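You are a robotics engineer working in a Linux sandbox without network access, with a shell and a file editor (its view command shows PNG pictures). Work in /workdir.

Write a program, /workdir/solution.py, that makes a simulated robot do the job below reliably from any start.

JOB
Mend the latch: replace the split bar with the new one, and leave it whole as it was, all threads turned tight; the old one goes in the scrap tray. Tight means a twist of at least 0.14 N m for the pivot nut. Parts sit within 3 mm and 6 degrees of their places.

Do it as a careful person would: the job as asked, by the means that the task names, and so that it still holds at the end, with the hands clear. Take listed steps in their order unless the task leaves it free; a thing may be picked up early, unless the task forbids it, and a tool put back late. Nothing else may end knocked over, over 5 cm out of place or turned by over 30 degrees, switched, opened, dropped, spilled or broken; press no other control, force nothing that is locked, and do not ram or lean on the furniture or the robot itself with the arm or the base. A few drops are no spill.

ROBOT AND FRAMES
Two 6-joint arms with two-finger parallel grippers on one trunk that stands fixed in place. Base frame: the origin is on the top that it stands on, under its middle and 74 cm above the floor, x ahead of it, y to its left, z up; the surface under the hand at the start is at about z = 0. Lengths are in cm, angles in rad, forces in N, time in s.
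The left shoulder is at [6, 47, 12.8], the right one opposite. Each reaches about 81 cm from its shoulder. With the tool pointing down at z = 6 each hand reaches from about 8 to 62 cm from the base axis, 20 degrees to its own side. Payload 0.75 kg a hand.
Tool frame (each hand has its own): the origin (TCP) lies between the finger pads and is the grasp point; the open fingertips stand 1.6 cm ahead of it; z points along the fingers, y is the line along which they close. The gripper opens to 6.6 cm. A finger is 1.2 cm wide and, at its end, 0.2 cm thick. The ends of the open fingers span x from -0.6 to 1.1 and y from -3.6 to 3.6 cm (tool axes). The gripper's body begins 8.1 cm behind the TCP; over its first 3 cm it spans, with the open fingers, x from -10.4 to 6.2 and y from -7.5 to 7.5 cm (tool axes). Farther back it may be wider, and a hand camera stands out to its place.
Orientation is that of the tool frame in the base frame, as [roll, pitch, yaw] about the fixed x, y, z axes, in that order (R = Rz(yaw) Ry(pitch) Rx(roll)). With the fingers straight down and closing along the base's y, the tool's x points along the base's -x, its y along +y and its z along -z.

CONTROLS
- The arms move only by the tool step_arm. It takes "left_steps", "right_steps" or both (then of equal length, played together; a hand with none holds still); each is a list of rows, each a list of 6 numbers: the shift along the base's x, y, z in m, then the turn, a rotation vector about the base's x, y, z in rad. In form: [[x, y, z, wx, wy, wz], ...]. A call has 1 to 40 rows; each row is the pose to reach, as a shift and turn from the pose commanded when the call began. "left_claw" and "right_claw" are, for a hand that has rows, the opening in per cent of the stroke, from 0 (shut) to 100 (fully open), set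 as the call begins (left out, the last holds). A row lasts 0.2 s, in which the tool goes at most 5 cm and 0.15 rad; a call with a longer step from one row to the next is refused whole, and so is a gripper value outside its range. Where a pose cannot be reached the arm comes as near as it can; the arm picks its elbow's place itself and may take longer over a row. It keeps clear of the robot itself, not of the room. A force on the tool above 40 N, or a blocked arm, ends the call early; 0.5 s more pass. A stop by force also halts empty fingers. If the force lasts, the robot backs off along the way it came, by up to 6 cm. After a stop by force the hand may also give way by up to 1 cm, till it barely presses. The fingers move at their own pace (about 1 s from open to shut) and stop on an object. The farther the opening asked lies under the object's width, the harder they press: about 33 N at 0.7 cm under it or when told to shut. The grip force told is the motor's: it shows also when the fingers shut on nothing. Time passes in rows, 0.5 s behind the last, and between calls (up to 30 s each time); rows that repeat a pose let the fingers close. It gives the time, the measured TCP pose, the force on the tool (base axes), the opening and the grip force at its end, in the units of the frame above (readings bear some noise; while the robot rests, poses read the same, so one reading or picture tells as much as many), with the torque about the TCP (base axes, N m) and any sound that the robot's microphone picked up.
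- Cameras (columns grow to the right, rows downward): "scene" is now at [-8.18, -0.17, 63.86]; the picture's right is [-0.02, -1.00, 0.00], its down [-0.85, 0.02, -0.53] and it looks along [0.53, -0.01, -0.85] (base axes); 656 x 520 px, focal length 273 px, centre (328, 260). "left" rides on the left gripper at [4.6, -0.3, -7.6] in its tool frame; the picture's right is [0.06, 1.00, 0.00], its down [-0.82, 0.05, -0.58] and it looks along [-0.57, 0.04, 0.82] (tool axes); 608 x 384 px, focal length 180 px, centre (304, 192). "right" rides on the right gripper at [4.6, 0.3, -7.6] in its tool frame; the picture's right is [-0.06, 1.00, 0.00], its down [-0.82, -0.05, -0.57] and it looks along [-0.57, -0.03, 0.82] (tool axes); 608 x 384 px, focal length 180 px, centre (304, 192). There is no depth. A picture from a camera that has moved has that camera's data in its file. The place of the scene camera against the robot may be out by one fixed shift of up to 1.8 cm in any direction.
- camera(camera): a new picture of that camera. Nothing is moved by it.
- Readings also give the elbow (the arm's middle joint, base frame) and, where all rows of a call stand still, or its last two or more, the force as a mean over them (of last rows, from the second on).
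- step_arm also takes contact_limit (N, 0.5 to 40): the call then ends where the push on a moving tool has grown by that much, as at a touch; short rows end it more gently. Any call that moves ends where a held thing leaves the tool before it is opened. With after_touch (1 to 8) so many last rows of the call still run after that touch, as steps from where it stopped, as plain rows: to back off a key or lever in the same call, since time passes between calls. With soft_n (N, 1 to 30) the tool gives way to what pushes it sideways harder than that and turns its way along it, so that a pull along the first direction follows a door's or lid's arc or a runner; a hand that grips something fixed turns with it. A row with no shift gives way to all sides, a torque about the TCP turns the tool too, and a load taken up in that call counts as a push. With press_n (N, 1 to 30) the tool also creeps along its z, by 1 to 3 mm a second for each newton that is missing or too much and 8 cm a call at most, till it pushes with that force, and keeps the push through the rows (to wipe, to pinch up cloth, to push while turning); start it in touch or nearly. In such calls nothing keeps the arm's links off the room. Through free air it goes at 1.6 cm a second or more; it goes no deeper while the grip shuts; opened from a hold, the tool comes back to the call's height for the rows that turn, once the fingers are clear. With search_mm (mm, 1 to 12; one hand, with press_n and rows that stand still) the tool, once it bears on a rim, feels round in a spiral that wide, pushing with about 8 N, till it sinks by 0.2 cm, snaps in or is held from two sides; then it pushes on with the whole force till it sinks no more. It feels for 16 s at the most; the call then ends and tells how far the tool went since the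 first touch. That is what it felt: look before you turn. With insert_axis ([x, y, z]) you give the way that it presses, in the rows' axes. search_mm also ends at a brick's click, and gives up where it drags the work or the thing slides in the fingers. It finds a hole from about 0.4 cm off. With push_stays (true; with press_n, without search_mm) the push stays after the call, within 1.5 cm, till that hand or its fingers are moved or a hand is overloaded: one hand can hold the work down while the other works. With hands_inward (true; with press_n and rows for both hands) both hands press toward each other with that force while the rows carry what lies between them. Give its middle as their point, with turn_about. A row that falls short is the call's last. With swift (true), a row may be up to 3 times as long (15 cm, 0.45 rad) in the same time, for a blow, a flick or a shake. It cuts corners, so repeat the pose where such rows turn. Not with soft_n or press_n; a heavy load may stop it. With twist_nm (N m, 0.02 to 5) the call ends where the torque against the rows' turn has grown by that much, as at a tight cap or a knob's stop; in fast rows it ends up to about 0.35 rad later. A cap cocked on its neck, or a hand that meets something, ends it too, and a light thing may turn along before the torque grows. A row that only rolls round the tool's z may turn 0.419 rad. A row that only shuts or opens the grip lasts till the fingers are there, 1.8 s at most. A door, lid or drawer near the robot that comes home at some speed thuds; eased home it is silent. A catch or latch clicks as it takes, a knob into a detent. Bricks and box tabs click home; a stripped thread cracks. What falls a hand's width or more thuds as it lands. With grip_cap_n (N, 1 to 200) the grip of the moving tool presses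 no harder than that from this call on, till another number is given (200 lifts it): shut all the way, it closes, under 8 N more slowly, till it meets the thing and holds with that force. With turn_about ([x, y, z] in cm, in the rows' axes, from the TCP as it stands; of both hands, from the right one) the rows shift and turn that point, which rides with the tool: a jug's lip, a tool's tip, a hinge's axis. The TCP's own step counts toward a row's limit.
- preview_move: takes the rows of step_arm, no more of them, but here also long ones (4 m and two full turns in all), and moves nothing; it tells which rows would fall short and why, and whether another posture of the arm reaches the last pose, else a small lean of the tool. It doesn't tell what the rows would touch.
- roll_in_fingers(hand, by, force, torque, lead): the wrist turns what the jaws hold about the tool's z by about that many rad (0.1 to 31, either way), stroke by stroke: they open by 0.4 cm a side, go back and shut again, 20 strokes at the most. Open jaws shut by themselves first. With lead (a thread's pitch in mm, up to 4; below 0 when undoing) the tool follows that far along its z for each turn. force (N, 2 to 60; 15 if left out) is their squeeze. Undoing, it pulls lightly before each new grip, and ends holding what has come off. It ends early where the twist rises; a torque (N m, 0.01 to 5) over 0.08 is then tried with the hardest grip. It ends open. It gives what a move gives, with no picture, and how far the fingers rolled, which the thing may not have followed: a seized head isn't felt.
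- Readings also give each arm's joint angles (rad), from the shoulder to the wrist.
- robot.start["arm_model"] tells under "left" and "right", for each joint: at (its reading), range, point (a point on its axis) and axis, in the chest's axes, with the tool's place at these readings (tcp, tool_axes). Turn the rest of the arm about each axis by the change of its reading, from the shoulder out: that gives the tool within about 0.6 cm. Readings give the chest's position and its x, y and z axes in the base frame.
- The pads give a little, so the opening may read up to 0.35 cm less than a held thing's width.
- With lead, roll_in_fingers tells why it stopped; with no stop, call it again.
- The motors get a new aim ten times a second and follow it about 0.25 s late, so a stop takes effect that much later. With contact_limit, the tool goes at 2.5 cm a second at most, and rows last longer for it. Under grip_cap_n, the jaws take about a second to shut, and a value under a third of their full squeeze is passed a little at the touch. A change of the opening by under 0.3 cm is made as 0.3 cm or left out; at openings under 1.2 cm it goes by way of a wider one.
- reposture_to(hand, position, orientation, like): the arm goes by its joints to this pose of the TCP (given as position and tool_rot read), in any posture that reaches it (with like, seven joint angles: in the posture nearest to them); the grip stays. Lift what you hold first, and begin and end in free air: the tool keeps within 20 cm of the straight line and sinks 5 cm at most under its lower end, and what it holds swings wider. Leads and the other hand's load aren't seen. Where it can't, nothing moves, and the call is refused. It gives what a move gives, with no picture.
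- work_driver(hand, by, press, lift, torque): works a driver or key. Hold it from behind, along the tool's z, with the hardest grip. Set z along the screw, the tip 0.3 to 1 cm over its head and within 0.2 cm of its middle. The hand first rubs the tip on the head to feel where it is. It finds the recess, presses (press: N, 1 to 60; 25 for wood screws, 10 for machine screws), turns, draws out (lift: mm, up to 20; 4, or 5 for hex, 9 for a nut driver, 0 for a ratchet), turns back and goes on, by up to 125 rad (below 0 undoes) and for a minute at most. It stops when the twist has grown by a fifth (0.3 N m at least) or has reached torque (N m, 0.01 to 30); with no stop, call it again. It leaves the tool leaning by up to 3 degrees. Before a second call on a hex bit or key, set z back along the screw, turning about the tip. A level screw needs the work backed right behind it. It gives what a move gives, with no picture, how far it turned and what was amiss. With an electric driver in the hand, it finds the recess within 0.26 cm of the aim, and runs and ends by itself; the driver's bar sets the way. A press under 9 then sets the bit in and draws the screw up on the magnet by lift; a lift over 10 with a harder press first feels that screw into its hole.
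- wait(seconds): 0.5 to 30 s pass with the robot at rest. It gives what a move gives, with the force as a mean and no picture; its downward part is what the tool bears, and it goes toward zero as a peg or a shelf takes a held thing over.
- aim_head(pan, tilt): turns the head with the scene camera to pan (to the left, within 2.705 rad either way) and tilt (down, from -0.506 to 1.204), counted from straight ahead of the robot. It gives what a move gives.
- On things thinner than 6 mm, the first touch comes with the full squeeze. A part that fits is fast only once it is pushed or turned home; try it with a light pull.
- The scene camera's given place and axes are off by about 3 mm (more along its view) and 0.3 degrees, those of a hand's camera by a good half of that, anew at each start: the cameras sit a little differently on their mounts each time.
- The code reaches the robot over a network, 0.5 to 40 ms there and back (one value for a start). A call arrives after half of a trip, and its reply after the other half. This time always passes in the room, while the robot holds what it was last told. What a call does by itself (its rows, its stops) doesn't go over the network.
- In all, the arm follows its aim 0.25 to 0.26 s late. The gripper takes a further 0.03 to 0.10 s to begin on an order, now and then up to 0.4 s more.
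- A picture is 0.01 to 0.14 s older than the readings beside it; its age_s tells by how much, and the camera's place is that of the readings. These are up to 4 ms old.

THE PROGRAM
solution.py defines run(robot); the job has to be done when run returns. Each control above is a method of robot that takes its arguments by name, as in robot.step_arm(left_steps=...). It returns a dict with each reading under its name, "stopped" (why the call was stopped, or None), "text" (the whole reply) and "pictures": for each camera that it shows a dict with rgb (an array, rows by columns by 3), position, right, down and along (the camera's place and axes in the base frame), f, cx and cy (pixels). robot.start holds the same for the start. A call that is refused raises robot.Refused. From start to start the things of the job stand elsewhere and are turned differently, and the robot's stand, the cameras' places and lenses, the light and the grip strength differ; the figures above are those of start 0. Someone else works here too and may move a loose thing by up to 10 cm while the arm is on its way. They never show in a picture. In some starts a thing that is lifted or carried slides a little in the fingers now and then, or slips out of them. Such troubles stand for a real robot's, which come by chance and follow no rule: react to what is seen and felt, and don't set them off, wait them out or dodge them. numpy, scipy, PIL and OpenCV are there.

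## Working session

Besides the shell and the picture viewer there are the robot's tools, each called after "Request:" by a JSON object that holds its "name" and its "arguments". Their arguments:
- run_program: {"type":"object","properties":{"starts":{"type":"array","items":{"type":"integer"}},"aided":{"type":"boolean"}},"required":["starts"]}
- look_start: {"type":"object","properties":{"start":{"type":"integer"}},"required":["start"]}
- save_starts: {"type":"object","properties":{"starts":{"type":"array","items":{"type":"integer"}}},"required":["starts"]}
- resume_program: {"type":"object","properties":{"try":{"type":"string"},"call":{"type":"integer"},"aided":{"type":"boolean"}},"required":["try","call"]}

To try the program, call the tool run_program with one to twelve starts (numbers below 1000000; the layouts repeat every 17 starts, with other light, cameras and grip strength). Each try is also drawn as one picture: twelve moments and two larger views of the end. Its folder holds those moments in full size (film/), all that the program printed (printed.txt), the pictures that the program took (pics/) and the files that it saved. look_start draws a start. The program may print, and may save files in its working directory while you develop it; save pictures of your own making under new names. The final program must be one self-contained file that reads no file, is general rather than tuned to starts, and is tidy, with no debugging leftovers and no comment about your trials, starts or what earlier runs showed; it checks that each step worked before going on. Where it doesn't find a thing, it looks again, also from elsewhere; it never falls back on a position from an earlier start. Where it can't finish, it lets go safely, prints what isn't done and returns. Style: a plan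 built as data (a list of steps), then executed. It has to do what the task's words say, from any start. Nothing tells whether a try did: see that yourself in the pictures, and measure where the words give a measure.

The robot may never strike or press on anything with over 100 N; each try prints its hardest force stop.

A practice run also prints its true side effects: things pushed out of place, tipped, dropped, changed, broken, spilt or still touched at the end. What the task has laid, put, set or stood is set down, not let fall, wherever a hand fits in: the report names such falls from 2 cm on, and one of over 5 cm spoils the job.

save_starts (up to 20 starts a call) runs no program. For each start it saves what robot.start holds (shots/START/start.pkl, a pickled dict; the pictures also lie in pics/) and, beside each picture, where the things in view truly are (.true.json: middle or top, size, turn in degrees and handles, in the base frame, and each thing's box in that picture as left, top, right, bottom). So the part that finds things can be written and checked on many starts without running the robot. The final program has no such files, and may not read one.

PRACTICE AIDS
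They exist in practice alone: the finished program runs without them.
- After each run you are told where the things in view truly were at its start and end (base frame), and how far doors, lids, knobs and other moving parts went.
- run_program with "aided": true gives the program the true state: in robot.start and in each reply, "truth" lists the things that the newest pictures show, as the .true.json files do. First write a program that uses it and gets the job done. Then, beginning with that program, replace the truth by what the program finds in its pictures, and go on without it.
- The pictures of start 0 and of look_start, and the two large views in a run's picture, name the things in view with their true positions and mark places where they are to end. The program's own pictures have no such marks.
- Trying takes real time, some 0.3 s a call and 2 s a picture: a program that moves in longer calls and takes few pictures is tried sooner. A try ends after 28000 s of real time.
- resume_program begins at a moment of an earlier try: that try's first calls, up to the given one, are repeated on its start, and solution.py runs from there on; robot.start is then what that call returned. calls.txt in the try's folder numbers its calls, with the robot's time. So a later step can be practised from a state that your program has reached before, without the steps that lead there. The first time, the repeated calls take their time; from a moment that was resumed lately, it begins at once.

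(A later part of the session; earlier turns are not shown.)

```bash
cd /workdir && cat src/c_vision.py src/d_arms.py
```

```text
# ---------------------------------------------------------------- vision

class Picture:
    """A picture and its camera, whose axes are right, down and along."""

    def __init__(self, data, camera=None):
        self.rgb = data["rgb"].astype(np.float32) + 6
        self.size = np.array(self.rgb.shape[1::-1])
        self.f = data["f"]
        self.middle = np.array([data["cx"], data["cy"]]) - 0.5
        axes = np.column_stack([data["right"], data["down"], data["along"]])
        self.camera = camera if camera is not None else pose(
            data["position"], Rotation.from_matrix(axes).as_matrix())
        self.smooth = cv2.GaussianBlur(self.rgb, (0, 0), 0.8)
        self.cache = {}

    def project(self, points):
        local = (points - self.camera[:3, 3]) @ self.camera[:3, :3]
        depth = np.maximum(local[..., 2:], 0.5)
        return self.middle + self.f * local[..., :2] / depth, depth[..., 0]

    def rays(self, pixels):
        local = np.column_stack([(pixels - self.middle) / self.f, np.ones(len(pixels))])
        return local @ self.camera[:3, :3].T

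    def inside(self, pixels, margin=4):
        return np.all((pixels > margin) & (pixels < self.size - 1 - margin), axis=-1)

    def slopes(self, blur):
        """Colour gradients and a dark-line response, about one for a unit step."""
        if blur not in self.cache:
            colours = cv2.GaussianBlur(tones(self.smooth), (0, 0), blur)
            gain = 2.5 * np.hypot(blur, 1.2)
            slopes = [cv2.Sobel(colours, cv2.CV_32F, *order, ksize=3) * (gain / 8)
                      for order in ((1, 0), (0, 1))]
            line = cv2.Laplacian(colours[..., 0], cv2.CV_32F) * (gain ** 3 / 6)
            self.cache[blur] = np.dstack(slopes + [line])
        return self.cache[blur]


def tones(rgb):
    red, green, blue = np.moveaxis(np.log(rgb), -1, 0)
    return np.stack([(red + green + blue) / 3, red - green, green - blue], -1)


def sample(image, pixels):
    grid = pixels.astype(np.float32)
    return cv2.remap(image, grid[..., 0], grid[..., 1], cv2.INTER_LINEAR,
                     borderMode=cv2.BORDER_REPLICATE)


def cast(picture, pixels, things):
    """Depth and expected colour at these pixels; things are (model, pose) pairs."""
    rays = picture.rays(pixels)
    depths = np.full(len(rays), np.inf)
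    colours = np.zeros((len(rays), 3))
    for model, place in things:
        origin = apply(inverse(place), picture.camera[:3, 3])
        local = rays @ place[:3, :3]
        units = local / np.linalg.norm(local, axis=1, keepdims=True)
        for solid in model.solids:
            offset = solid.centre - origin
            near = np.flatnonzero(offset @ offset - (units @ offset) ** 2 < solid.radius ** 2)
            if not len(near):
                continue
            rate = local[near] @ solid.planes[:, :3].T
            rate[np.abs(rate) < 1e-9] = 1e-9
            reach = -(solid.planes[:, :3] @ origin + solid.planes[:, 3]) / rate
            entries = np.where(rate < 0, reach, -np.inf)
            entry, leave = entries.max(1), np.where(rate > 0, reach, np.inf).min(1)
            hit = (entry < leave) & (entry > 0) & (entry < depths[near])
            upward = solid.planes[entries.argmax(1)[hit], :3] @ place[2, :3]
            depths[near[hit]] = entry[hit]
            colours[near[hit]] = COLOURS[solid.colour] + np.outer(1 - np.maximum(upward, 0), SIDE_SHADE)
    return depths, colours


class Outline:
    """The visible edge points of a thing, each with the colour step expected across it."""

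    def __init__(self, picture, model, place, others):
        eye = apply(inverse(place), picture.camera[:3, 3])
        edges = np.concatenate([solid.edges for solid in model.solids])
        facing = np.einsum("nkj,nj->nk", edges[:, 2:], eye - edges[:, 0]) > 0
        sharp = np.einsum("nj,nj->n", edges[:, 2], edges[:, 3]) < 0.5
        keep = (facing[:, 0] != facing[:, 1]) | (facing.all(1) & sharp)
        local = np.concatenate([edges[keep, :2], model.seams])
        seam = np.arange(len(local)) >= keep.sum()
        points = apply(place, local[:, 0])
        pixels, depth = picture.project(points)
        along = picture.project(apply(place, local.sum(1)))[0] - pixels
        length = np.linalg.norm(along, axis=1) + 1e-9
        normal = along[:, ::-1] * (1, -1) / length[:, None]
        offsets = np.array([-5.0, -1.5, 1.5, 5.0])
        probes = pixels + offsets[:, None, None] * normal
        own, colours = cast(picture, probes.reshape(-1, 2), [(model, place)])
        rest, backdrop = cast(picture, probes.reshape(-1, 2), others)
        colours = np.where((own < rest)[:, None], colours, backdrop).reshape(4, -1, 3)
        slack = 0.15 + np.abs(offsets)[:, None] * 3 * depth / picture.f
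        hidden = (np.any(rest.reshape(4, -1) < depth - slack, axis=0)
                  | (cast(picture, pixels, [(model, place)])[0] < depth - 0.1))
        step, wide_step = (colours[[2, 3]] - colours[[1, 0]]) * CHANNEL_WEIGHT
        contrast = np.linalg.norm(step, axis=1)
        distinct = (contrast > 0.25) & (np.einsum("nk,nk->n", step, step + wide_step) > 0.4 * contrast)
        keep = picture.inside(pixels) & (depth > 1) & ~hidden & np.where(seam, contrast < 0.6, distinct)
        self.local, self.points, self.normal = local[keep, 0], points[keep], normal[keep]
        self.seam = seam[keep]
        self.weight = np.minimum(length[keep] / 5, 1)
        self.direction = step[keep] * CHANNEL_WEIGHT / np.maximum(contrast[keep, None], 0.25)
        self.direction[self.seam] = (1, 0, 0)
        self.contrast = np.where(seam, 0.3, np.clip(0.5 * contrast, 0.2, 0.35))[keep]

    def scores(self, picture, points, blur):
        """How well the picture bears out each of many placings of the points."""
        pixels = picture.project(points)[0]
        index = np.clip(np.rint(pixels), 0, picture.size - 1).astype(int)
        wanted = np.column_stack([self.direction * self.normal[:, :1],
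                                  self.direction * self.normal[:, 1:], np.zeros(len(self.seam))])
        wanted[self.seam] = (0, 0, 0, 0, 0, 0, 1)
        found = np.einsum("hnk,nk->hn", picture.slopes(blur)[index[..., 1], index[..., 0]],
                          (wanted / self.contrast[:, None]).astype(np.float32))
        found = np.tanh(np.maximum(found, -0.3)) * picture.inside(pixels, 0)
        return found @ self.weight / self.weight.sum()

    def measure(self, picture, pixels, reach):
        """The distance from each pixel to its edge along the normal, and that edge's strength.

        A shadow can turn the step in brightness round, so the step in hue also counts by itself.
        """
        offsets = np.arange(-reach - 2.5, reach + 2.6, 0.5)
        tangent = self.normal[:, ::-1] * (1, -1)
        line = pixels[:, None] + offsets[:, None] * self.normal[:, None]
        profile = sum(sample(picture.smooth, line + k * tangent[:, None]) for k in (-1.5, 0, 1.5))
        red, green, blue = np.moveaxis(profile / profile.mean(1, keepdims=True), -1, 0)
        light = (red + green + blue) / 3 * self.direction[:, :1]
        hue = (red - green) * self.direction[:, 1:2] + (green - blue) * self.direction[:, 2:]
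        step = hue[:, 6:-2] - hue[:, 2:-6] + np.maximum(light[:, 6:-2] - light[:, 2:-6], 0)
        seam = light[:, :-8] + light[:, 8:] - 2 * light[:, 4:-4]
        response = np.where(self.seam[:, None], seam, 1.7 * step) / self.contrast[:, None]
        before, middle, after = response[:, :-2], response[:, 1:-1], response[:, 2:]
        offsets = offsets[5:-5]
        merit = np.tanh(middle / 1.5) * np.exp(-0.5 * (offsets / reach) ** 2)
        merit[(middle < before) | (middle < after)] = 0
        rows, best = np.arange(len(pixels)), merit.argmax(1)
        before, middle, after = before[rows, best], middle[rows, best], after[rows, best]
        nudge = 0.25 * (after - before) / np.maximum(2 * middle - before - after, 1e-6)
        strength = np.where(merit[rows, best] > 0, np.clip((middle - 0.25) / 0.5, 0, 1), 0)
        return offsets[best] + np.clip(nudge, -0.5, 0.5), strength


class Fit:
    """A thing's pose in a picture. Support is the share of its outline that was found."""

    def __init__(self, place, support=0.0, extent=0.0):
        self.pose, self.support, self.extent = place, support, extent

    @property
    def merit(self):
        """The support, less a little where it rests on a short outline."""
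        return self.support - 0.8 / (self.extent + 1)


def share(slope, borne, weight):
    """The share of an outline that is borne out, with extra weight on its weakest direction."""
    overall = borne.sum() / weight.sum()
    units = slope / (np.linalg.norm(slope, axis=1, keepdims=True) + 1e-9)
    found = (units.T * borne) @ units + 2 * overall * np.eye(2)
    wanted = (units.T * weight) @ units + 2 * np.eye(2)
    return 0.7 * overall + 0.3 * np.linalg.eigvals(np.linalg.solve(wanted, found)).real.min()


def fit(picture, model, guess, pivot, spread, others=(), carried=()):
    """Lay a model over a picture.

    The guess may be off by `spread`: shifts along and turns about the axes of
    the pose `pivot`. `others` stay where they are; `carried` move with the model.
    """
    spread = np.asarray(spread, float)

    def motion(change):
        return pivot @ pose(change[:3], rotation(change[3:])) @ inverse(pivot)

    def trace(change):
        move = motion(change)
        return Outline(picture, model, move @ guess,
                       list(others) + [(thing, move @ place) for thing, place in carried])

    def placings(outline, changes):
        points = apply(inverse(pivot) @ guess, outline.local)
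        moved = points @ rotation(changes[:, 3:]).transpose(0, 2, 1) + changes[:, None, :3]
        return apply(pivot, moved)

    def refine(change, reaches):
        for reach in reaches:
            outline = trace(change)
            if outline.weight.sum() < 4:
                return Fit(guess), -1.0
            nudged = change + np.vstack([np.zeros(6), np.eye(6) * 1e-4])
            pixels = picture.project(placings(outline, nudged))[0]
            slope = np.einsum("knj,nj->nk", pixels[1:] - pixels[0], outline.normal) / 1e-4
            distance, strength = outline.measure(picture, pixels[0], reach)
            step = np.zeros(6)
            for scale in (reach, reach / 2, reach / 3, reach / 4):
                miss = distance - slope @ step
                weight = outline.weight * strength / (1 + (miss / scale) ** 2) ** 2 / 1.5
                certainty = slope.T @ (slope * weight[:, None]) + np.diag(spread ** -2)
                step = np.linalg.solve(certainty, slope.T @ (weight * distance) - change / spread ** 2)
            change = change + step
        borne = outline.weight * strength * np.exp(-(miss / 1.5) ** 4)
        result = Fit(motion(change) @ guess, share(slope[:, :2], borne, outline.weight), borne.sum())
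        result.change = change; result.debug = (outline, pixels[0], distance, strength, miss)
        return result, result.support - 0.004 * np.sum((change / spread) ** 2)

    starts = [np.zeros(6)]
    outline = trace(starts[0])
    if outline.weight.sum() >= 4:
        random = np.random.default_rng(0)
        changes = random.normal(size=(1500, 6)) * spread
        for blur, width in ((5, 0.4), (3.5, 0.2), (2, 0.1), (1, 0)):
            scores = (outline.scores(picture, placings(outline, changes), blur)
                      - 0.004 * np.sum((changes / spread) ** 2, axis=1))
            best = changes[np.argsort(-scores)[:25]]
            changes = np.vstack([best, np.repeat(best, 30, axis=0)
                                 + random.normal(size=(750, 6)) * spread * width])
        starts.append(best[0])
    return max((refine(start, (6, 4, 3, 2.5)) for start in starts), key=lambda pair: pair[1])[0]


def hole_support(picture, model, place, height, others):
    """What the spot for a part's hole adds to a fit: it must be darker than the wood round it."""
    angles = np.arange(12) * np.pi / 6
    rings = [(r * np.cos(a), r * np.sin(a), height) for r in (0.15, 0.4, 1) for a in angles]
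    pixels, depth = picture.project(apply(place, rings))
    hidden = cast(picture, pixels, [(model, place), *others])[0] < depth - 0.3
    if hidden.any() or not picture.inside(pixels).all():
        return 0.0
    light = tones(sample(picture.smooth, pixels[None]))[0, :, 0]
    return 0.06 if np.median(light[24:]) - np.sort(light[:24])[3] > 0.3 else -0.25


def tinge_support(picture, model, place, others):
    """What a walnut part's area adds to a fit: the wood's tinge must fill it, and no more."""
    pixels = picture.project(apply(place, model.corners))[0]
    margin = 0.15 * np.ptp(pixels, axis=0).min()
    grid = np.dstack(np.meshgrid(*np.linspace(pixels.min(0) - margin, pixels.max(0) + margin, 40).T))
    grid = grid[picture.inside(grid)]
    drawn = cast(picture, grid, [(model, place), *others])[1] @ WALNUT_MIX[:, 1]
    if len(grid) < 100 or not np.ptp(drawn):
        return -1.0
    return np.corrcoef(drawn, tones(sample(picture.smooth, grid[None]))[0] @ WALNUT_MIX[:, 1])[0, 1] - 0.8


CELL = 0.45
BENCH = np.stack(np.meshgrid(np.arange(-4, 62, CELL), np.arange(-62, 48, CELL), indexing="ij"), -1)


def candidates(picture, model, resting, others, carried, near):
    """The best matches of a thing's drawing with the bench seen from above, as (x, y, yaw).

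    `resting` is the thing's pose when it lies centred on the origin; `near` is a likely pose or None.
    """
    def plane(points):
        return picture.project(np.dstack([points, np.full(points.shape[:2], 2.0)]))

    def total(image, kernel):
        return cv2.filter2D(image, -1, kernel, borderType=cv2.BORDER_CONSTANT)

    pixels, depth = plane(BENCH)
    depths, expected = cast(picture, pixels.reshape(-1, 2), others)
    in_front = binary_dilation(depths.reshape(depth.shape) < 0.6 * depth, iterations=2)
    seen = picture.inside(pixels) & (depth > 1) & ~in_front
    if seen.sum() < 500:
        return
    colours = tones(sample(picture.smooth, pixels)) - expected.reshape(*depth.shape, 3)
    mix = WALNUT_MIX if model.solids[0].colour == "walnut" else np.diag(CHANNEL_WEIGHT)
    colours = (colours - np.median(colours[seen], axis=0)) * seen[..., None] @ mix
    layers = np.moveaxis(colours, -1, 0).astype(np.float32)
    energy = np.sum(layers ** 2, axis=0)

    half = np.abs(apply(resting, model.corners)).max(0)[:2]
    reach = int(norm(half + 2) / CELL)
    offsets = np.moveaxis(np.mgrid[-reach:reach + 1, -reach:reach + 1], 0, -1) * CELL
    middle = np.array([28.0, 0.0]) if near is None else near[:2, 3]
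    yaws = np.linspace(0, 2 * np.pi, 4 * int(np.clip(1.3 * half.max(), 3, 15)), endpoint=False)
    scores = []
    for yaw in yaws:
        window = (np.abs(offsets @ flat(0, 0, 0, yaw)[:2, :2]) < half + 2).all(-1)
        place = flat(*middle, 0, yaw) @ resting
        things = [(model, place)] + [(thing, place @ seat) for thing, seat in carried]
        drawing = np.zeros(window.shape + (3,))
        drawing[window] = cast(picture, plane(middle + offsets)[0][window], things)[1]
        drawing = cv2.GaussianBlur(drawing, (0, 0), 1) @ mix
        drawing = (drawing - drawing[window].mean(0)) * window[..., None]
        mean = window / window.sum()
        spread = total(energy, mean) - sum(total(layer, mean) ** 2 for layer in layers)
        match = sum(total(layer, drawing[..., k] / window.sum()) for k, layer in enumerate(layers))
        scores.append(2 * match / (spread + np.sum(drawing ** 2) / window.sum()))
    best, choice = np.max(scores, axis=0), np.argmax(scores, axis=0)
    if near is not None:
        best /= 1 + (np.linalg.norm(BENCH - middle, axis=-1) / 18) ** 2
    for _ in range(3):
        cell = np.unravel_index(best.argmax(), best.shape)
        if best[cell] < 0.1:
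            return
        yield (*BENCH[cell], yaws[choice[cell]])
        best[np.linalg.norm(BENCH - BENCH[cell], axis=-1) < max(half.max() / 2, 2.5)] = 0

# ---------------------------------------------------------------- arms

JOINTS = [0, 1, 3, 4, 5, 6]
PLAY = np.array([0.0045, 0.011, 0.007, 0.0015, 0.002, 0.0045])  # lag of each joint under friction
SAG = -0.021  # the tool's pitch lags its command by this much under gravity
STROKE = 6.6
WRIST_LENGTH = 20.0
FULL_REACH = 58.5
ROLL_LIMIT = 2.85
BEARING = 7.0  # N: an upright force over this is more than the joints' friction


class Mishap(Exception):
    """Something went otherwise than planned."""


def downward(x, y, z, yaw):
    """A tool pose with the fingers down; at yaw 0 the hand's camera is on the -x side."""
    return flat(x, y, z, yaw) @ pose(rotation=np.diag([-1.0, 1.0, -1.0]))


def difference(goal, start):
    return np.concatenate([goal[:3, 3] - start[:3, 3], rotvec(goal @ inverse(start))])


def displaced(frame, change):
    return pose(frame[:3, 3] + change[:3], rotation(change[3:]) @ frame[:3, :3])


class Hand:
    """One arm. Poses given to it are true ones: `error` leads from the read pose to the true."""

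    def __init__(self, robot, name):
        self.robot, self.name = robot, name
        self.side = 1 if name == "left" else -1
        self.model = robot.start["arm_model"][name]
        self.chest = pose(robot.start["chest position"], np.transpose(robot.start["chest axes"]))
        self.shoulder = apply(self.chest, self.model["point"][1])
        self.note(robot.start)
        self.mount = inverse(self.read) @ Picture(robot.start["pictures"][name]).camera
        self.mount_error = np.zeros(3)
        self.error = np.zeros(6)
        self.sighted = False
        self.slack = np.zeros(6)
        self.held = self.hold = None
        self.heard = ""

    def note(self, reply):
        self.read = pose(reply[self.name + "_position"],
                         Rotation.from_euler("xyz", reply[self.name + "_tool_rot"]).as_matrix())
        self.angles = np.array(reply[self.name + "_joint angles"])[JOINTS]
        self.width = reply[self.name + "_width"]
        self.force = np.array(reply[self.name + "_wrist_force"])
        self.torque = np.array(reply[self.name + "_ft_torque"])

    @property
    def tool(self):
        return displaced(self.read, self.error)

    @property
    def camera(self):
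        return self.tool @ shifted(self.mount, self.mount_error)

    @property
    def emptied(self):
        return self.held is not None and self.width < 1.2

    def picture(self):
        picture = Picture(self.robot.camera(camera=self.name)["pictures"][self.name])
        self.read = picture.camera @ inverse(self.mount)
        picture.camera = self.camera
        return picture

    def fingers(self):
        return [(model, self.tool @ pose((0, side * self.width / 2, 0)))
                for side, model in FINGERS.items()]

    def kinematics(self, angles):
        """The tool's pose and the Jacobian at these joint angles."""
        frame, axes, points = self.chest, [], []
        for joint, angle in zip(JOINTS, angles):
            axis, point = np.array(self.model["axis"][joint]), self.model["point"][joint]
            axes.append(frame[:3, :3] @ axis)
            points.append(apply(frame, point))
            frame = frame @ turned(np.eye(4), axis * (angle - self.model["at"][joint]), point)
        tool = frame @ pose(self.model["tcp"], np.transpose(self.model["tool_axes"]))
        return tool, np.hstack([np.cross(axes, tool[:3, 3] - points), axes]).T

    def bearing(self, point):
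        return np.arctan2(*(point - self.shoulder)[1::-1])

    def roll(self, tool):
        """How far the wrist is turned from its middle at this pose, seen from above."""
        return wrap(heading(tool) - np.pi - self.bearing(tool[:3, 3]))

    def strain(self, tool):
        """Zero for an easy pose, over one for a pose out of reach."""
        stretch = norm(apply(displaced(tool, -self.error), (0, 0, -WRIST_LENGTH)) - self.shoulder)
        return max(0, 1 + (stretch - FULL_REACH) / 8, 1 + (abs(self.roll(tool)) - ROLL_LIMIT) / 0.2)

    def path(self, start, goal, pivot=(0, 0, 0), stride=2.5, swing=0.12):
        """Poses that take a point of the tool straight to its goal, within the wrist's range."""
        spin = (self.roll(goal) - self.roll(start)
                + self.bearing(goal[:3, 3]) - self.bearing(start[:3, 3]))
        lean = rotvec(inverse(flat(0, 0, 0, spin)) @ goal @ inverse(start))
        origin = apply(start, pivot)
        shift = apply(goal, pivot) - origin
        angle = abs(spin) + norm(lean)
        count = int(max((norm(shift) + angle * norm(pivot)) / stride, angle / swing)) + 1
        return [shifted(turned(turned(start, lean * part, origin), UP * spin * part, origin),
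                        shift * part) for part in np.arange(1, count + 1) / count]

    @staticmethod
    def aim(tool, jacobian, slack):
        """The command under which the arm rests at this pose."""
        return displaced(tool, jacobian @ (slack * PLAY) + (0, 0, 0, *SAG * jacobian[3:, 4]))

    def command(self, rows, opening=None, **options):
        """Play rows of shifts and turns; tell why they were stopped, if so."""
        options[self.name + "_steps"] = (np.array(rows) / (100, 100, 100, 1, 1, 1)).tolist()
        if opening is not None:
            options[self.name + "_claw"] = float(np.clip(100 * opening / STROKE, 0, 100))
        reply, before = self.robot.step_arm(**options), self.angles
        self.note(reply)
        self.slack = np.where(np.abs(self.angles - before) > 0.3 * PLAY,
                              np.sign(self.angles - before), self.slack)
        self.heard += " ".join(line for line in reply["text"].splitlines() if "heard" in line)
        if self.emptied:
            raise Mishap(f"the {self.held} slipped out of the {self.name} hand")
        return reply["stopped"]

    def follow(self, path, opening=None, **options):
        """Go through these poses, leading each joint by its play; tell why it stopped, if so."""
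        while path:
            angles, slack = self.angles, self.slack
            model, jacobian = self.kinematics(angles)
            offset, aim = difference(self.read, model), self.aim(self.read, jacobian, slack)
            rows = []
            while path and len(rows) < 38 and not (rows and norm(rows[-1][3:]) > 2.8):
                goal, before = displaced(path.pop(0), -self.error), angles
                for _ in range(2):
                    change = np.linalg.solve(jacobian, difference(goal, displaced(model, offset)))
                    angles = angles + np.clip(change, -0.3, 0.3)
                    model, jacobian = self.kinematics(angles)
                slack = np.where(np.abs(angles - before) > 0.15 * PLAY, np.sign(angles - before), slack)
                rows.append(difference(self.aim(goal, jacobian, slack), aim))
            rows = self.eased(rows)
            stopped = self.command(rows + rows[-1:], opening, **options)
            lag = (angles - self.angles) / PLAY
            self.slack = np.zeros(6) if stopped else np.clip(slack + lag, -1, 1)
            if stopped or norm(difference(goal, self.read)[:3]) > 4:
                return stopped or "it fell short"
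        return None

    @staticmethod
    def eased(rows):
        """The rows with any step that is too long for one row cut down to size."""
        result, last = [], np.eye(4)
        for row in rows:
            step = difference(displaced(np.eye(4), row), last)
            last = displaced(last, step / max(1, norm(step[:3]) / 4.8, norm(step[3:]) / 0.148))
            result.append(difference(last, np.eye(4)))
        return result

    def move(self, goal, opening=None, stride=2.5, **options):
        return self.follow(self.path(self.tool, goal, stride=stride), opening, **options)

    def settle(self, goal, tolerance):
        """Close in on a pose nearby, but without bearing down on anything."""
        for _ in range(5):
            if self.force[2] > BEARING:
                goal = raised(goal, self.tool[2, 3])
            miss = difference(goal, self.tool)
            if max(norm(miss[:3] * (1, 1, 0.6)), 8 * norm(miss[3:])) < tolerance:
                return
            if self.move(goal):
                raise Mishap(f"the {self.name} hand met something")

    def approach(self, goal):
        """Come down to a pose nearby, each time from the same side, so that friction repeats."""
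        jacobian = self.kinematics(self.angles)[1]
        descent = np.linalg.solve(jacobian, (0, 0, -1, 0, 0, 0))
        sense = np.where(descent > 0, 1, -1)
        run_up = jacobian @ (-sense * np.maximum(1.2 * np.abs(descent), 4 * PLAY))
        for _ in range(5):
            change = difference(goal, self.tool) + jacobian @ ((sense - self.slack) * PLAY)
            self.command(self.eased([change + run_up * part
                                     for part in (1, 1, 1, 0.7, 0.4, 0.2, 0.05, 0, 0)]))
            self.slack = sense
            miss = difference(goal, self.tool)
            if max(norm(miss[:3] * (1, 1, 0.6)), 15 * norm(miss[3:])) < 0.14:
                return

    def lower(self, goal, beyond, force):
        """Go down to a pose, and beyond it till something is touched; tell the height over the pose.

        A stop on the way may be no more than the joints' friction turning round, so it is tried again.
        """
        for _ in range(3):
            stopped = self.move(shifted(goal, -UP * beyond), stride=0.5, contact_limit=force)
            height = (self.tool - goal)[2, 3]
            if not stopped or height < 0.4:
                break
        return height

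    def shove(self, direction, reach):
        """Push sideways and let off again with the wrist alone, which has the least friction."""
        wrist = self.kinematics(self.angles)[1][:, 3:5]
        row = wrist @ np.linalg.solve(wrist[:2], direction) * reach
        self.command([row * part for part in (0.2, 0.4, 0.6, 0.8, 1, 1, 0.5, 0.1)])

    def press(self, force, draw):
        """Push down with this force and let off; the soft arm would push outward, so it draws in."""
        row = np.append(rotation(UP * self.bearing(self.tool[:3, 3]))[:, 0] * draw, (0, 0, 0))
        self.command(np.outer(np.linspace(0, -1, 20), row), press_n=force, insert_axis=[0, 0, -1])
        self.command(np.outer([0.3, 0.6, 0.8] + [1] * 5, row), press_n=1, insert_axis=[0, 0, -1])

    def jaws(self, opening, **options):
        self.command(np.zeros((1, 6)), opening, **options)

    def spin(self, angle, pace=0.4, **options):
        """Turn the last joint alone, anticlockwise from above; tell why it stopped, if so."""
        axis = -self.aim(self.read, self.kinematics(self.angles)[1], self.slack)[:3, 2]
        calls = int(abs(angle) / pace / 39) + 1
        count = int(abs(angle) / calls / pace) + 1
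        rows = [[0, 0, 0, *(axis * angle / calls * (k + 1) / count)] for k in range(count)]
        for _ in range(calls):
            stopped = self.command(rows, **options)
            if stopped:
                return stopped
        return None
```

```bash
cd /workdir && cat src/e_bench.py src/f_routes.py
```

```text
# ---------------------------------------------------------------- the bench and what lies on it

BOARD_TOP = 2.2
BARS = ("old bar", "new bar")
SEATS = {"old bar": flat(0, 0, BOARD_TOP), "new bar": flat(0, 0, BOARD_TOP),
         "staple": flat(0.62, -16, BOARD_TOP), "nut": flat(0, 0, 3.68)}
LEAST_OUTLINE = {"board": 60, "tray": 50, "old bar": 40, "new bar": 40, "staple": 18, "nut": 10}
HOLES = {"old bar": BAR_TOP, "new bar": BAR_TOP, "upturned nut": 2.5}
CONVINCING = 0.72
TRAVEL_HEIGHT = 11.0
HEAD_AIMS = [(0.0, 1.0), (0.4, 1.15), (-0.4, 1.15), (0.0, 0.8)]
LOOKOUTS = [(30, 10), (30, -10), (18, 25), (18, -25), (36, 30), (36, -30)]


def forms(name):
    """The names of a thing for all ways in which it may lie, upright first."""
    part = FALLEN[name].part if name in FALLEN else name
    return [part] + [form for form in FALLEN if FALLEN[form].part == part]


def small(name):
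    return len(forms(name)) > 1


def middle(name):
    """The pose of the middle of a thing's underside, in its own frame."""
    corners = MODELS[name].corners
    return flat(*(corners.min(0) + corners.max(0))[:2] / 2)


def turnings(name, place):
    """The poses in which a thing looks the same as in this one."""
    count = {"nut": 12, "staple": 2, "tray": 2}.get(name, 1)
    return [place @ flat(0, 0, 0, 2 * np.pi * k / count) for k in range(count)]


def nearest_turning(name, place, reference):
    return min(turnings(name, place), key=lambda one: norm(difference(one, reference)[3:]))


def levelled(name, place):
    """The pose without the slight lean that a thing can't have at rest, except along a bar."""
    if small(name) and tilt(place) > 8 * DEG:
        return place
    spot = place @ middle(name)
    slope = np.arcsin(spot[2, 1]) if name in BARS else 0
    lean = pose(rotation=rotation((slope, 0, 0)))
    return flat(*spot[:3, 3], heading(spot)) @ lean @ inverse(middle(name))


def footprint(name, place, height=0.6, spacing=1.5):
    """Points all over a thing, at this height above its underside."""
    xs, ys = (np.linspace(low, high, int((high - low) / spacing) + 2) for low, high in
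              zip(MODELS[name].corners.min(0)[:2], MODELS[name].corners.max(0)[:2]))
    return apply(place, [(x, y, height) for x in xs for y in ys])


def distances(points, things):
    """About how far each point is from the things."""
    least = np.full(points.shape[:-1], np.inf)
    for model, place in things:
        local = apply(inverse(place), points)
        for solid in model.solids:
            least = np.minimum(least, (local @ solid.planes[:, :3].T + solid.planes[:, 3]).max(-1))
    return least


def clearance(points, things):
    return distances(points, things).min()


def dropped(name, spot, things):
    """The pose in which a part's middle comes to rest on the things, from a spot on the bench."""
    points = footprint(name, inverse(middle(name)), 0, 0.6)
    levels = np.arange(0, 7, 0.1)[:, None]
    blocked = distances(apply(spot, points) + (levels[..., None] + 0.3) * UP, things) < 0.3
    ground = (levels * blocked).max(0)
    slopes = np.linspace(-0.3, 0.3, 31) if name in BARS else [0]
    height, slope = min(((ground - slope * points[:, 1]).max(), slope) for slope in slopes)
    return spot @ pose(UP * height, rotation((slope, 0, 0)))


def spreads(shift, rise, lean, yaw):
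    return (shift, shift, rise, lean * DEG, lean * DEG, yaw * DEG)


def likelier(first, second):
    """The first fit, unless the picture bears out the second much better."""
    return second if second.support > first.support + 0.15 else first


class Bench:
    """Where things are believed to be, and the looking that keeps the belief true."""

    def __init__(self, robot):
        self.robot = robot
        self.hands = [Hand(robot, "left"), Hand(robot, "right")]
        self.places = {}
        self.last_seen = {}
        self.fitted = {"old bar", "staple", "nut"}
        self.scene_error = np.eye(4)

    def holder(self, name):
        return next((hand for hand in self.hands if hand.held == name), None)

    def place(self, name):
        hand = self.holder(name)
        return hand.tool @ hand.hold if hand else self.places[name]

    def on_board(self, name):
        """A part's pose in the board's frame."""
        return inverse(self.places["board"]) @ self.place(name)

    def unseated(self, name):
        """How far a part is from its seat: across, and upward."""
        miss = (self.on_board(name) - SEATS[name])[:3, 3]
        return norm(miss[:2]), miss[2]

    def things(self, *but):
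        return [(MODELS[name], self.place(name)) for name in self.places if name not in but]

    def forget(self, name):
        self.last_seen[forms(name)[0]] = self.places.pop(name) @ middle(name)
        self.fitted.discard(name)

    def park(self, hand):
        goal = downward(24, 36 * hand.side, 25, 0)
        if norm(difference(goal, hand.tool)[:3]) > 4:
            above = raised(hand.tool, TRAVEL_HEIGHT + 2)
            if hand.follow(hand.path(hand.tool, above) + hand.path(above, goal, stride=4)):
                raise Mishap(f"the {hand.name} hand did not get back")

    def travel(self, hand, goal, opening=None):
        """Take the empty hand up, across and down to a pose, with the other one out of the way."""
        for other in self.hands:
            if other is not hand:
                self.park(other)
        corners = [hand.tool, raised(hand.tool, TRAVEL_HEIGHT), raised(goal, TRAVEL_HEIGHT), goal]
        path = [frame for a, b in zip(corners, corners[1:]) for frame in hand.path(a, b, stride=3.5)]
        if hand.follow(path, opening):
            raise Mishap(f"the {hand.name} hand did not get through")

    # Checking what is expected in a hand's picture.

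    def sight_board(self, hand, picture):
        """Learn from the board where the hand truly is; tell whether the board was seen."""
        board = self.places["board"]
        with_hand = hand.fingers() + ([(MODELS[hand.held], self.place(hand.held))] if hand.held else [])
        searches = [(spreads(0.35, 0.3, 1.2, 1.2), 50)] if hand.sighted else []
        found = Fit(None)
        for spread, least_outline in searches + [(spreads(1.0, 0.8, 3, 3), 100)]:
            if found.support < 0.85:
                trial = fit(picture, MODELS["board"], board, pose(hand.tool[:3, 3]), spread,
                            with_hand, self.things("board", hand.held))
                found = likelier(found, trial) if trial.extent > least_outline else found
        if found.support < (0.55 if found.extent > 90 else 0.65):
            return False
        hand.error = difference(board @ inverse(found.pose) @ hand.tool, hand.read)
        hand.sighted = True
        picture.camera = hand.camera
        return True

    def sight_held(self, hand, picture):
        """Learn how the held part lies in the fingers; tell whether it was seen."""
        name = hand.held
        droop = 4 if name in BARS else 1
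        found = Fit(None)
        for spread in ((0.25, 0.15, 0.15, 0.8 * DEG, droop * DEG, 1 * DEG),
                       (0.9, 0.2, 0.6, 1.5 * DEG, (4 + droop) * DEG, 1.5 * DEG)):
            if found.support < 0.85:
                found = likelier(found, fit(picture, MODELS[name], self.place(name), hand.tool,
                                            spread, hand.fingers() + self.things(name)))
        if found.support < 0.5:
            return False
        hand.hold = inverse(hand.tool) @ found.pose
        return True

    def sight_part(self, hand, name, doubt=1.0):
        """Take a picture and learn where a loose thing lies; tell how far it was from the belief."""
        picture = hand.picture()
        rise, lean = (0.12, 0.5) if self.sight_board(hand, picture) else (0.5, 1.5)
        guess = levelled(name, self.places[name])
        pivot, others = guess @ middle(name), hand.fingers() + self.things(name)
        found = fit(picture, MODELS[name], guess, pivot,
                    spreads(0.7 * doubt, rise, lean, 3.5 * doubt), others)
        if found.support < 0.85:
            found = likelier(found, fit(picture, MODELS[name], guess, pivot,
                                        spreads(1.2, 0.8, 4, 6), others))
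        if found.support < (0.6 if name in self.fitted else 0.85 if small(name) else 0.8):
            form, match = self.search(picture, name, hand, pivot)
            if form == name:
                found = likelier(found, match)
            elif match.support > max(found.support + 0.15, CONVINCING):
                self.forget(name)
                self.places[form] = match.pose
                raise Mishap(f"what seemed to be the {name} is the {form}")
        if found.support < 0.6:
            self.forget(name)
            raise Mishap(f"the {name} is not where it was")
        self.places[name] = nearest_turning(name, found.pose, guess)
        return np.linalg.norm(apply(self.places[name] - guess, MODELS[name].corners), axis=1).max()

    # Searching.

    def restings(self, picture, name, x, y, yaw):
        """Where a thing's middle may be that seems to lie here on the bench: on it, or on something."""
        eye = picture.camera[:3, 3]
        yield flat(x, y, 0, yaw)
        for level in (1.2, 2.2, 3.2, 4.2) if small(name) else (1.2, 2.6, 4.2) if name in BARS else ():
            spot = flat(*(eye + ((x, y, 1) - eye) * (1 - level / (eye[2] - 1)))[:2], 0, yaw)
            rest = dropped(name, spot, self.things(*forms(name)))
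            if small(name) and rest[2, 3] > level - 0.6:
                yield raised(spot, level)
            elif name in BARS and abs(rest[2, 3] - level) < 0.9:
                yield rest

    def best_match(self, picture, name, hand=None, near=None):
        """The likeliest pose of a thing anywhere in a picture."""
        model, resting = MODELS[name], inverse(middle(name))
        others = self.things(*forms(name)) + (hand.fingers() if hand else [])
        riders = [(MODELS[part], SEATS[part]) for part in sorted(self.fitted) if name == "board"]
        spread = (spreads(1, 0.4, 8, 15) if small(name) else spreads(1, 0.5, 2, 4) if hand
                  else spreads(1, 1 if riders else 0.2, 0.4, 2))

        def better(best, pivot):
            found = fit(picture, model, pivot @ resting, pivot, spread, others,
                        [(part, pivot @ resting @ seat) for part, seat in riders])
            corners = picture.project(apply(found.pose, model.corners))[0]
            if (found.extent < LEAST_OUTLINE[forms(name)[0]] * (1 if hand else 0.4)
                    or name in FALLEN and not picture.inside(corners).all()
                    or np.median(distances(footprint(name, found.pose), others)) < 0):
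                return best
            if name in HOLES:
                found.support += hole_support(picture, model, found.pose, HOLES[name], others)
            if small(name):
                found.support += tinge_support(picture, model, found.pose, others)
            return found if found.merit > best.merit else best

        best = Fit(None)
        headings = FALLEN[name].headings if name in FALLEN else 2 if name in ("board", *BARS) else 1
        for x, y, yaw in candidates(picture, model, resting, others, riders, near):
            for turn in np.linspace(0, 2 * np.pi, headings, endpoint=False):
                for pivot in self.restings(picture, name, x, y, yaw + turn):
                    best = better(best, pivot)
            if best.support > 0.85:
                break
        if name in BARS and best.support > 0:
            # A bar looks much alike when it is turned end for end about its knob or its middle.
            for pivot in [best.pose @ about @ flat(0, 0, 0, np.pi) @ inverse(about) @ middle(name)
                          for about in (flat(*KNOB), middle(name))]:
                best = better(best, pivot)
        return best

    def search(self, picture, name, hand, near):
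        """The likeliest of a thing's forms in a picture, and its fit."""
        fits = {form: self.best_match(picture, form, hand, near) for form in forms(name)}
        form = max(fits, key=lambda one: fits[one].merit - 0.1 * (one in FALLEN))
        return form, fits[form]

    def overview(self, aim):
        """A picture from the head, with the empty hands out of the way."""
        for hand in self.hands:
            if not any(one.held for one in self.hands):
                self.park(hand)
        self.robot.aim_head(pan=aim[0], tilt=aim[1])
        picture = Picture(self.robot.camera(camera="scene")["pictures"]["scene"])
        picture.camera = self.scene_error @ picture.camera
        return picture

    def close_view(self, spot):
        """The nearer hand and its picture of the bench round a spot."""
        hand = self.hands[0 if spot[1] > 0 else 1]
        toward = np.array([*spot, 0]) - hand.shoulder * (1, 1, 0)
        stand = hand.shoulder + toward * np.clip(norm(toward) + 2, 22, 50) / norm(toward)
        self.travel(hand, downward(*stand[:2], 20, hand.bearing(stand)), STROKE)
        picture = hand.picture()
        self.sight_board(hand, picture)
        return hand, picture

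    def views(self, name):
        """Pictures from one place after another, each with the hand that took it."""
        busy = [hand for hand in self.hands if hand.held]
        if name in self.last_seen:
            spot = self.last_seen[name][:2, 3]
            yield (busy[0], busy[0].picture()) if busy else self.close_view(spot)
        for aim in HEAD_AIMS[:3]:
            yield None, self.overview(aim)
        for spot in [] if busy else LOOKOUTS:
            yield self.close_view(spot)

    def find(self, name):
        """Search for a thing, unless its place is known; tell in which of its forms it lies."""
        for form in forms(name):
            if form in self.places:
                return form
        near = self.last_seen.get(name)
        for hand, picture in self.views(name):
            form, found = self.search(picture, name, hand, near)
            if found.support > CONVINCING:
                self.places[form] = nearest_turning(form, found.pose, found.pose if near is None else near)
                if form in SEATS and self.unseated(form)[0] < 0.5 and self.unseated(form)[1] < 2.2:
                    self.fitted.add(form)
                return form
        raise Mishap(f"the {name} is nowhere to be seen")

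    def survey(self):
        """Find the latch board, which gives the frame for all else, then the tray and the new bar."""
        for aim in HEAD_AIMS:
            if "board" not in self.places:
                found = self.best_match(self.overview(aim), "board")
                if found.support > 0.7:
                    board = flat(*found.pose[:2, 3], 0, heading(found.pose))
                    self.scene_error = pose(-UP * found.pose[2, 3])
                    self.places = {"board": board,
                                   **{name: board @ SEATS[name] for name in sorted(self.fitted)}}
        if "board" not in self.places:
            raise Mishap("the latch is nowhere to be seen")
        self.find("tray")
        self.find("new bar")

# ---------------------------------------------------------------- grips and routes

WIDTHS = {"old bar": 2.8, "new bar": 2.8, "staple": 2.4, "nut": 3.2}
WIDTHS.update({name: np.ptp(MODELS[name].corners[:, 1]).clip(0, 3.4) for name in FALLEN})
OPENINGS = {"old bar": 4.3, "new bar": 4.3, "staple": 3.9, "nut": 5.4,
            **{name: WIDTHS[name] + 2.2 for name in FALLEN}}
CARRY_HEIGHT = {"old bar": 7.0, "new bar": 7.0, "staple": 5.6, "nut": 5.4, **dict.fromkeys(FALLEN, 8.0)}
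GRIPPER_BODY = [(x, y, -8.1) for x in (-10.4, 6.2) for y in np.linspace(-7.5, 7.5, 7)]
NUT_GRIP = 2.7  # so high the fingertips stay clear of the nut's flange
HOLE_GRIP = 0.5  # held farther from its hole, a bar tilts and jams on the stud


def bar_grip(along, yaw=-np.pi / 2):
    """A grip this far from the hole; at the default yaw the camera looks along the bar at the hole."""
    return downward(0, -along, 1.85, yaw)


def grips(name, purpose):
    """Tool poses in a part's frame by which to "mount", "right" or just "move" it, best first."""
    if name in FALLEN:
        return [pose(FALLEN[name].pinch, rotation((0, lean * DEG, 0))) @ downward(0, 0, 0.9, yaw)
                for lean in ((45, 52, 38) if purpose == "right" else (0,)) for yaw in (0, np.pi)]
    if name == "nut":
        return [downward(0, 0, NUT_GRIP, turn * np.pi / 4) for turn in range(8)]
    if name == "staple":
        return [downward(0, 0, 3.3, yaw) for yaw in (0, np.pi)]
    if purpose == "move":
        return [bar_grip(along, yaw) for along in (13, 16, 8, 19, 5, 22)
                for yaw in (-np.pi / 2, np.pi / 2)]
    return [bar_grip(HOLE_GRIP)]


class Router:
    """Chooses hands, grips and ways by which the parts can be moved."""

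    def __init__(self, bench):
        self.bench = bench
        self.failed_grips = []

    def crowding(self, points):
        """How far points reach toward the robot itself, or past the latch where tall things stand."""
        local = apply(inverse(self.bench.places["board"]), points)
        depths = [np.minimum(local[:, 0] - 10, local[:, 1] + 34), local[:, 1] - 16,
                  7 - np.hypot(*points[:, :2].T)]
        depths += [16 - np.hypot(*(points - hand.shoulder)[:, :2].T) for hand in self.bench.hands]
        return max(0, np.max(depths))

    def hindrance(self, hand, name, tool):
        """What stands against leaning the tool so: things near its body, and the wrist's range."""
        body = apply(tool, GRIPPER_BODY)
        room = min(clearance(body, self.bench.things(name)), body[:, 2].min())
        inward = -tool[:3, 2] @ rotation(UP * hand.bearing(tool[:3, 3]))[:, 0]
        return 3 * max(0, 2 - room) + self.crowding(body) + 10 * max(0, inward - 0.2)

    def effort(self, hand, name, place, grip):
        """How awkward it is to hold a part so at this place; infinite where it can't be done."""
        tool = place @ grip
        strain = hand.strain(raised(place, CARRY_HEIGHT[name]) @ grip)
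        if strain > 1:
            return np.inf
        outside = [(x * (0.7 + 0.25 * rise), y * (OPENINGS[name] / 2 + 0.3 + 0.4 * rise), 1.6 - rise)
                   for x in (-1, 0, 1) for y in (-1, 1) for rise in (0.9, 1.7, 2.5)]
        room = clearance(apply(tool, outside), self.bench.things(name))
        trunk = np.hypot(*apply(tool, [(-10.4, 0, 0), (0, 0, 0), (6.2, 0, 0)])[:, :2].T).min()
        return (strain ** 2 + 0.03 * abs(hand.roll(tool))
                + 10 * max(0, 0.6 - room) + 0.3 * max(0, 11 - trunk) + max(0, 12 - norm(tool[:2, 3]))
                + (self.hindrance(hand, name, tool) if tilt(tool) < 150 * DEG else 0))

    def takings(self, name, source, purpose):
        """The cost, hand and grip of each way to take a part that lies here."""
        return [(self.effort(hand, name, source, grip) + 0.1 * rank * (name != "nut")
                 + 0.4 * self.failed_grips.count((hand, grip.tobytes())), hand, grip)
                for hand in self.bench.hands for rank, grip in enumerate(grips(name, purpose))]

    def best_leg(self, name, source, takings, targets):
        """The cost, hand, grip and target of the easiest way to move a part in one go."""
        best = (np.inf, None, None, None)
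        for taking, hand, grip in sorted(takings, key=lambda one: one[0]):
            for target in targets if taking < best[0] else ():
                cost = (taking + self.effort(hand, name, target, grip)
                        + 0.15 * abs(hand.roll(target @ grip) - hand.roll(source @ grip))
                        + 0.01 * norm((target @ grip - source @ grip)[:3, 3]))
                if cost < best[0]:
                    best = (cost, hand, grip, target)
        return best

    def free_spots(self, name):
        """Poses on the bench in front of the latch where a part can be laid, each with a cost."""
        others = self.bench.things(name)
        for x, y, turn in np.ndindex(5, 11, 18):
            place = flat(14 + 3 * x, 4 * y - 20, 0, turn * np.pi / 9) @ inverse(middle(name))
            points = footprint(name, place)
            room = clearance(points, others) if self.crowding(points - (2, 0, 0)) == 0 else 0
            if room > 1.2:
                yield place, 1.5 + max(0, 3 - room)

    def next_leg(self, name, targets, purpose, stopovers=0):
        """Hand, grip and target for a part's next move; the target is a stopover if one is needed.

        Each stopover that was made already counts against a further one.
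        """
        source, hand = self.bench.place(name), self.bench.holder(name)
        if hand:
            grip = inverse(hand.hold)
            any_way = [(0, hand, grip)]
            miss = difference(grip, bar_grip(HOLE_GRIP))
            at_hole = norm(miss[:2]) < 1.5 and norm(miss[3:]) < 0.2
            direct = any_way if at_hole or purpose != "mount" or name not in BARS else []
        else:
            any_way = self.takings(name, source, "mount" if name in self.bench.fitted else "move")
            direct = any_way if purpose == "move" else self.takings(name, source, purpose)
        best = self.best_leg(name, source, direct, targets)
        for spot, extra in self.free_spots(name) if best[0] > 3 else ():
            extra += 4 * stopovers
            cost, *leg = self.best_leg(name, source, any_way, [spot])
            if cost + extra < best[0]:
                if targets:
                    cost += self.best_leg(name, spot, self.takings(name, spot, purpose), targets)[0]
                best = (cost + extra, *leg) if cost + extra < best[0] else best
        if best[0] == np.inf:
            raise Mishap(f"no hand can move the {name} from where it is")
        return best[1:]

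    def route(self, hand, goal):
        """Tool poses that carry the held part level to a pose, turning it where there is room."""
        centre = hand.hold @ middle(hand.held)
        underside, others = footprint(hand.held, hand.hold, 0), self.bench.things(hand.held)
        start, end = hand.tool, goal @ inverse(hand.hold)
        first, last = (start @ centre)[:3, 3], (end @ centre)[:3, 3]

        def through(corners):
            return [tool for a, b in zip(corners, corners[1:])
                    for tool in hand.path(a, b, centre[:3, 3], 2)]

        def room(path):
            return clearance(np.vstack([apply(tool, underside) for tool in path]), others)

        def cost(path):
            return (sum(self.crowding(apply(tool, underside)) ** 2 + 100 * max(0, hand.strain(tool) - 1)
                        for tool in path) + 0.02 * len(path) + max(0, 1.5 - room(path)))

        ways = [[start, end]]
        for x, part in np.ndindex(4, 5):
            via = first + (last - first) * part / 4
            via[0] = 20 + 4.5 * x
            ways.append([start, shifted(start, via - first), shifted(end, via - last), end])
        way = min(ways, key=lambda corners: cost(through(corners)))
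        for _ in range(10):
            if room(through(way)) < 0.5:
                way = [shifted(corner, UP * 0.5) for corner in way]
        return through([start] + way)
```

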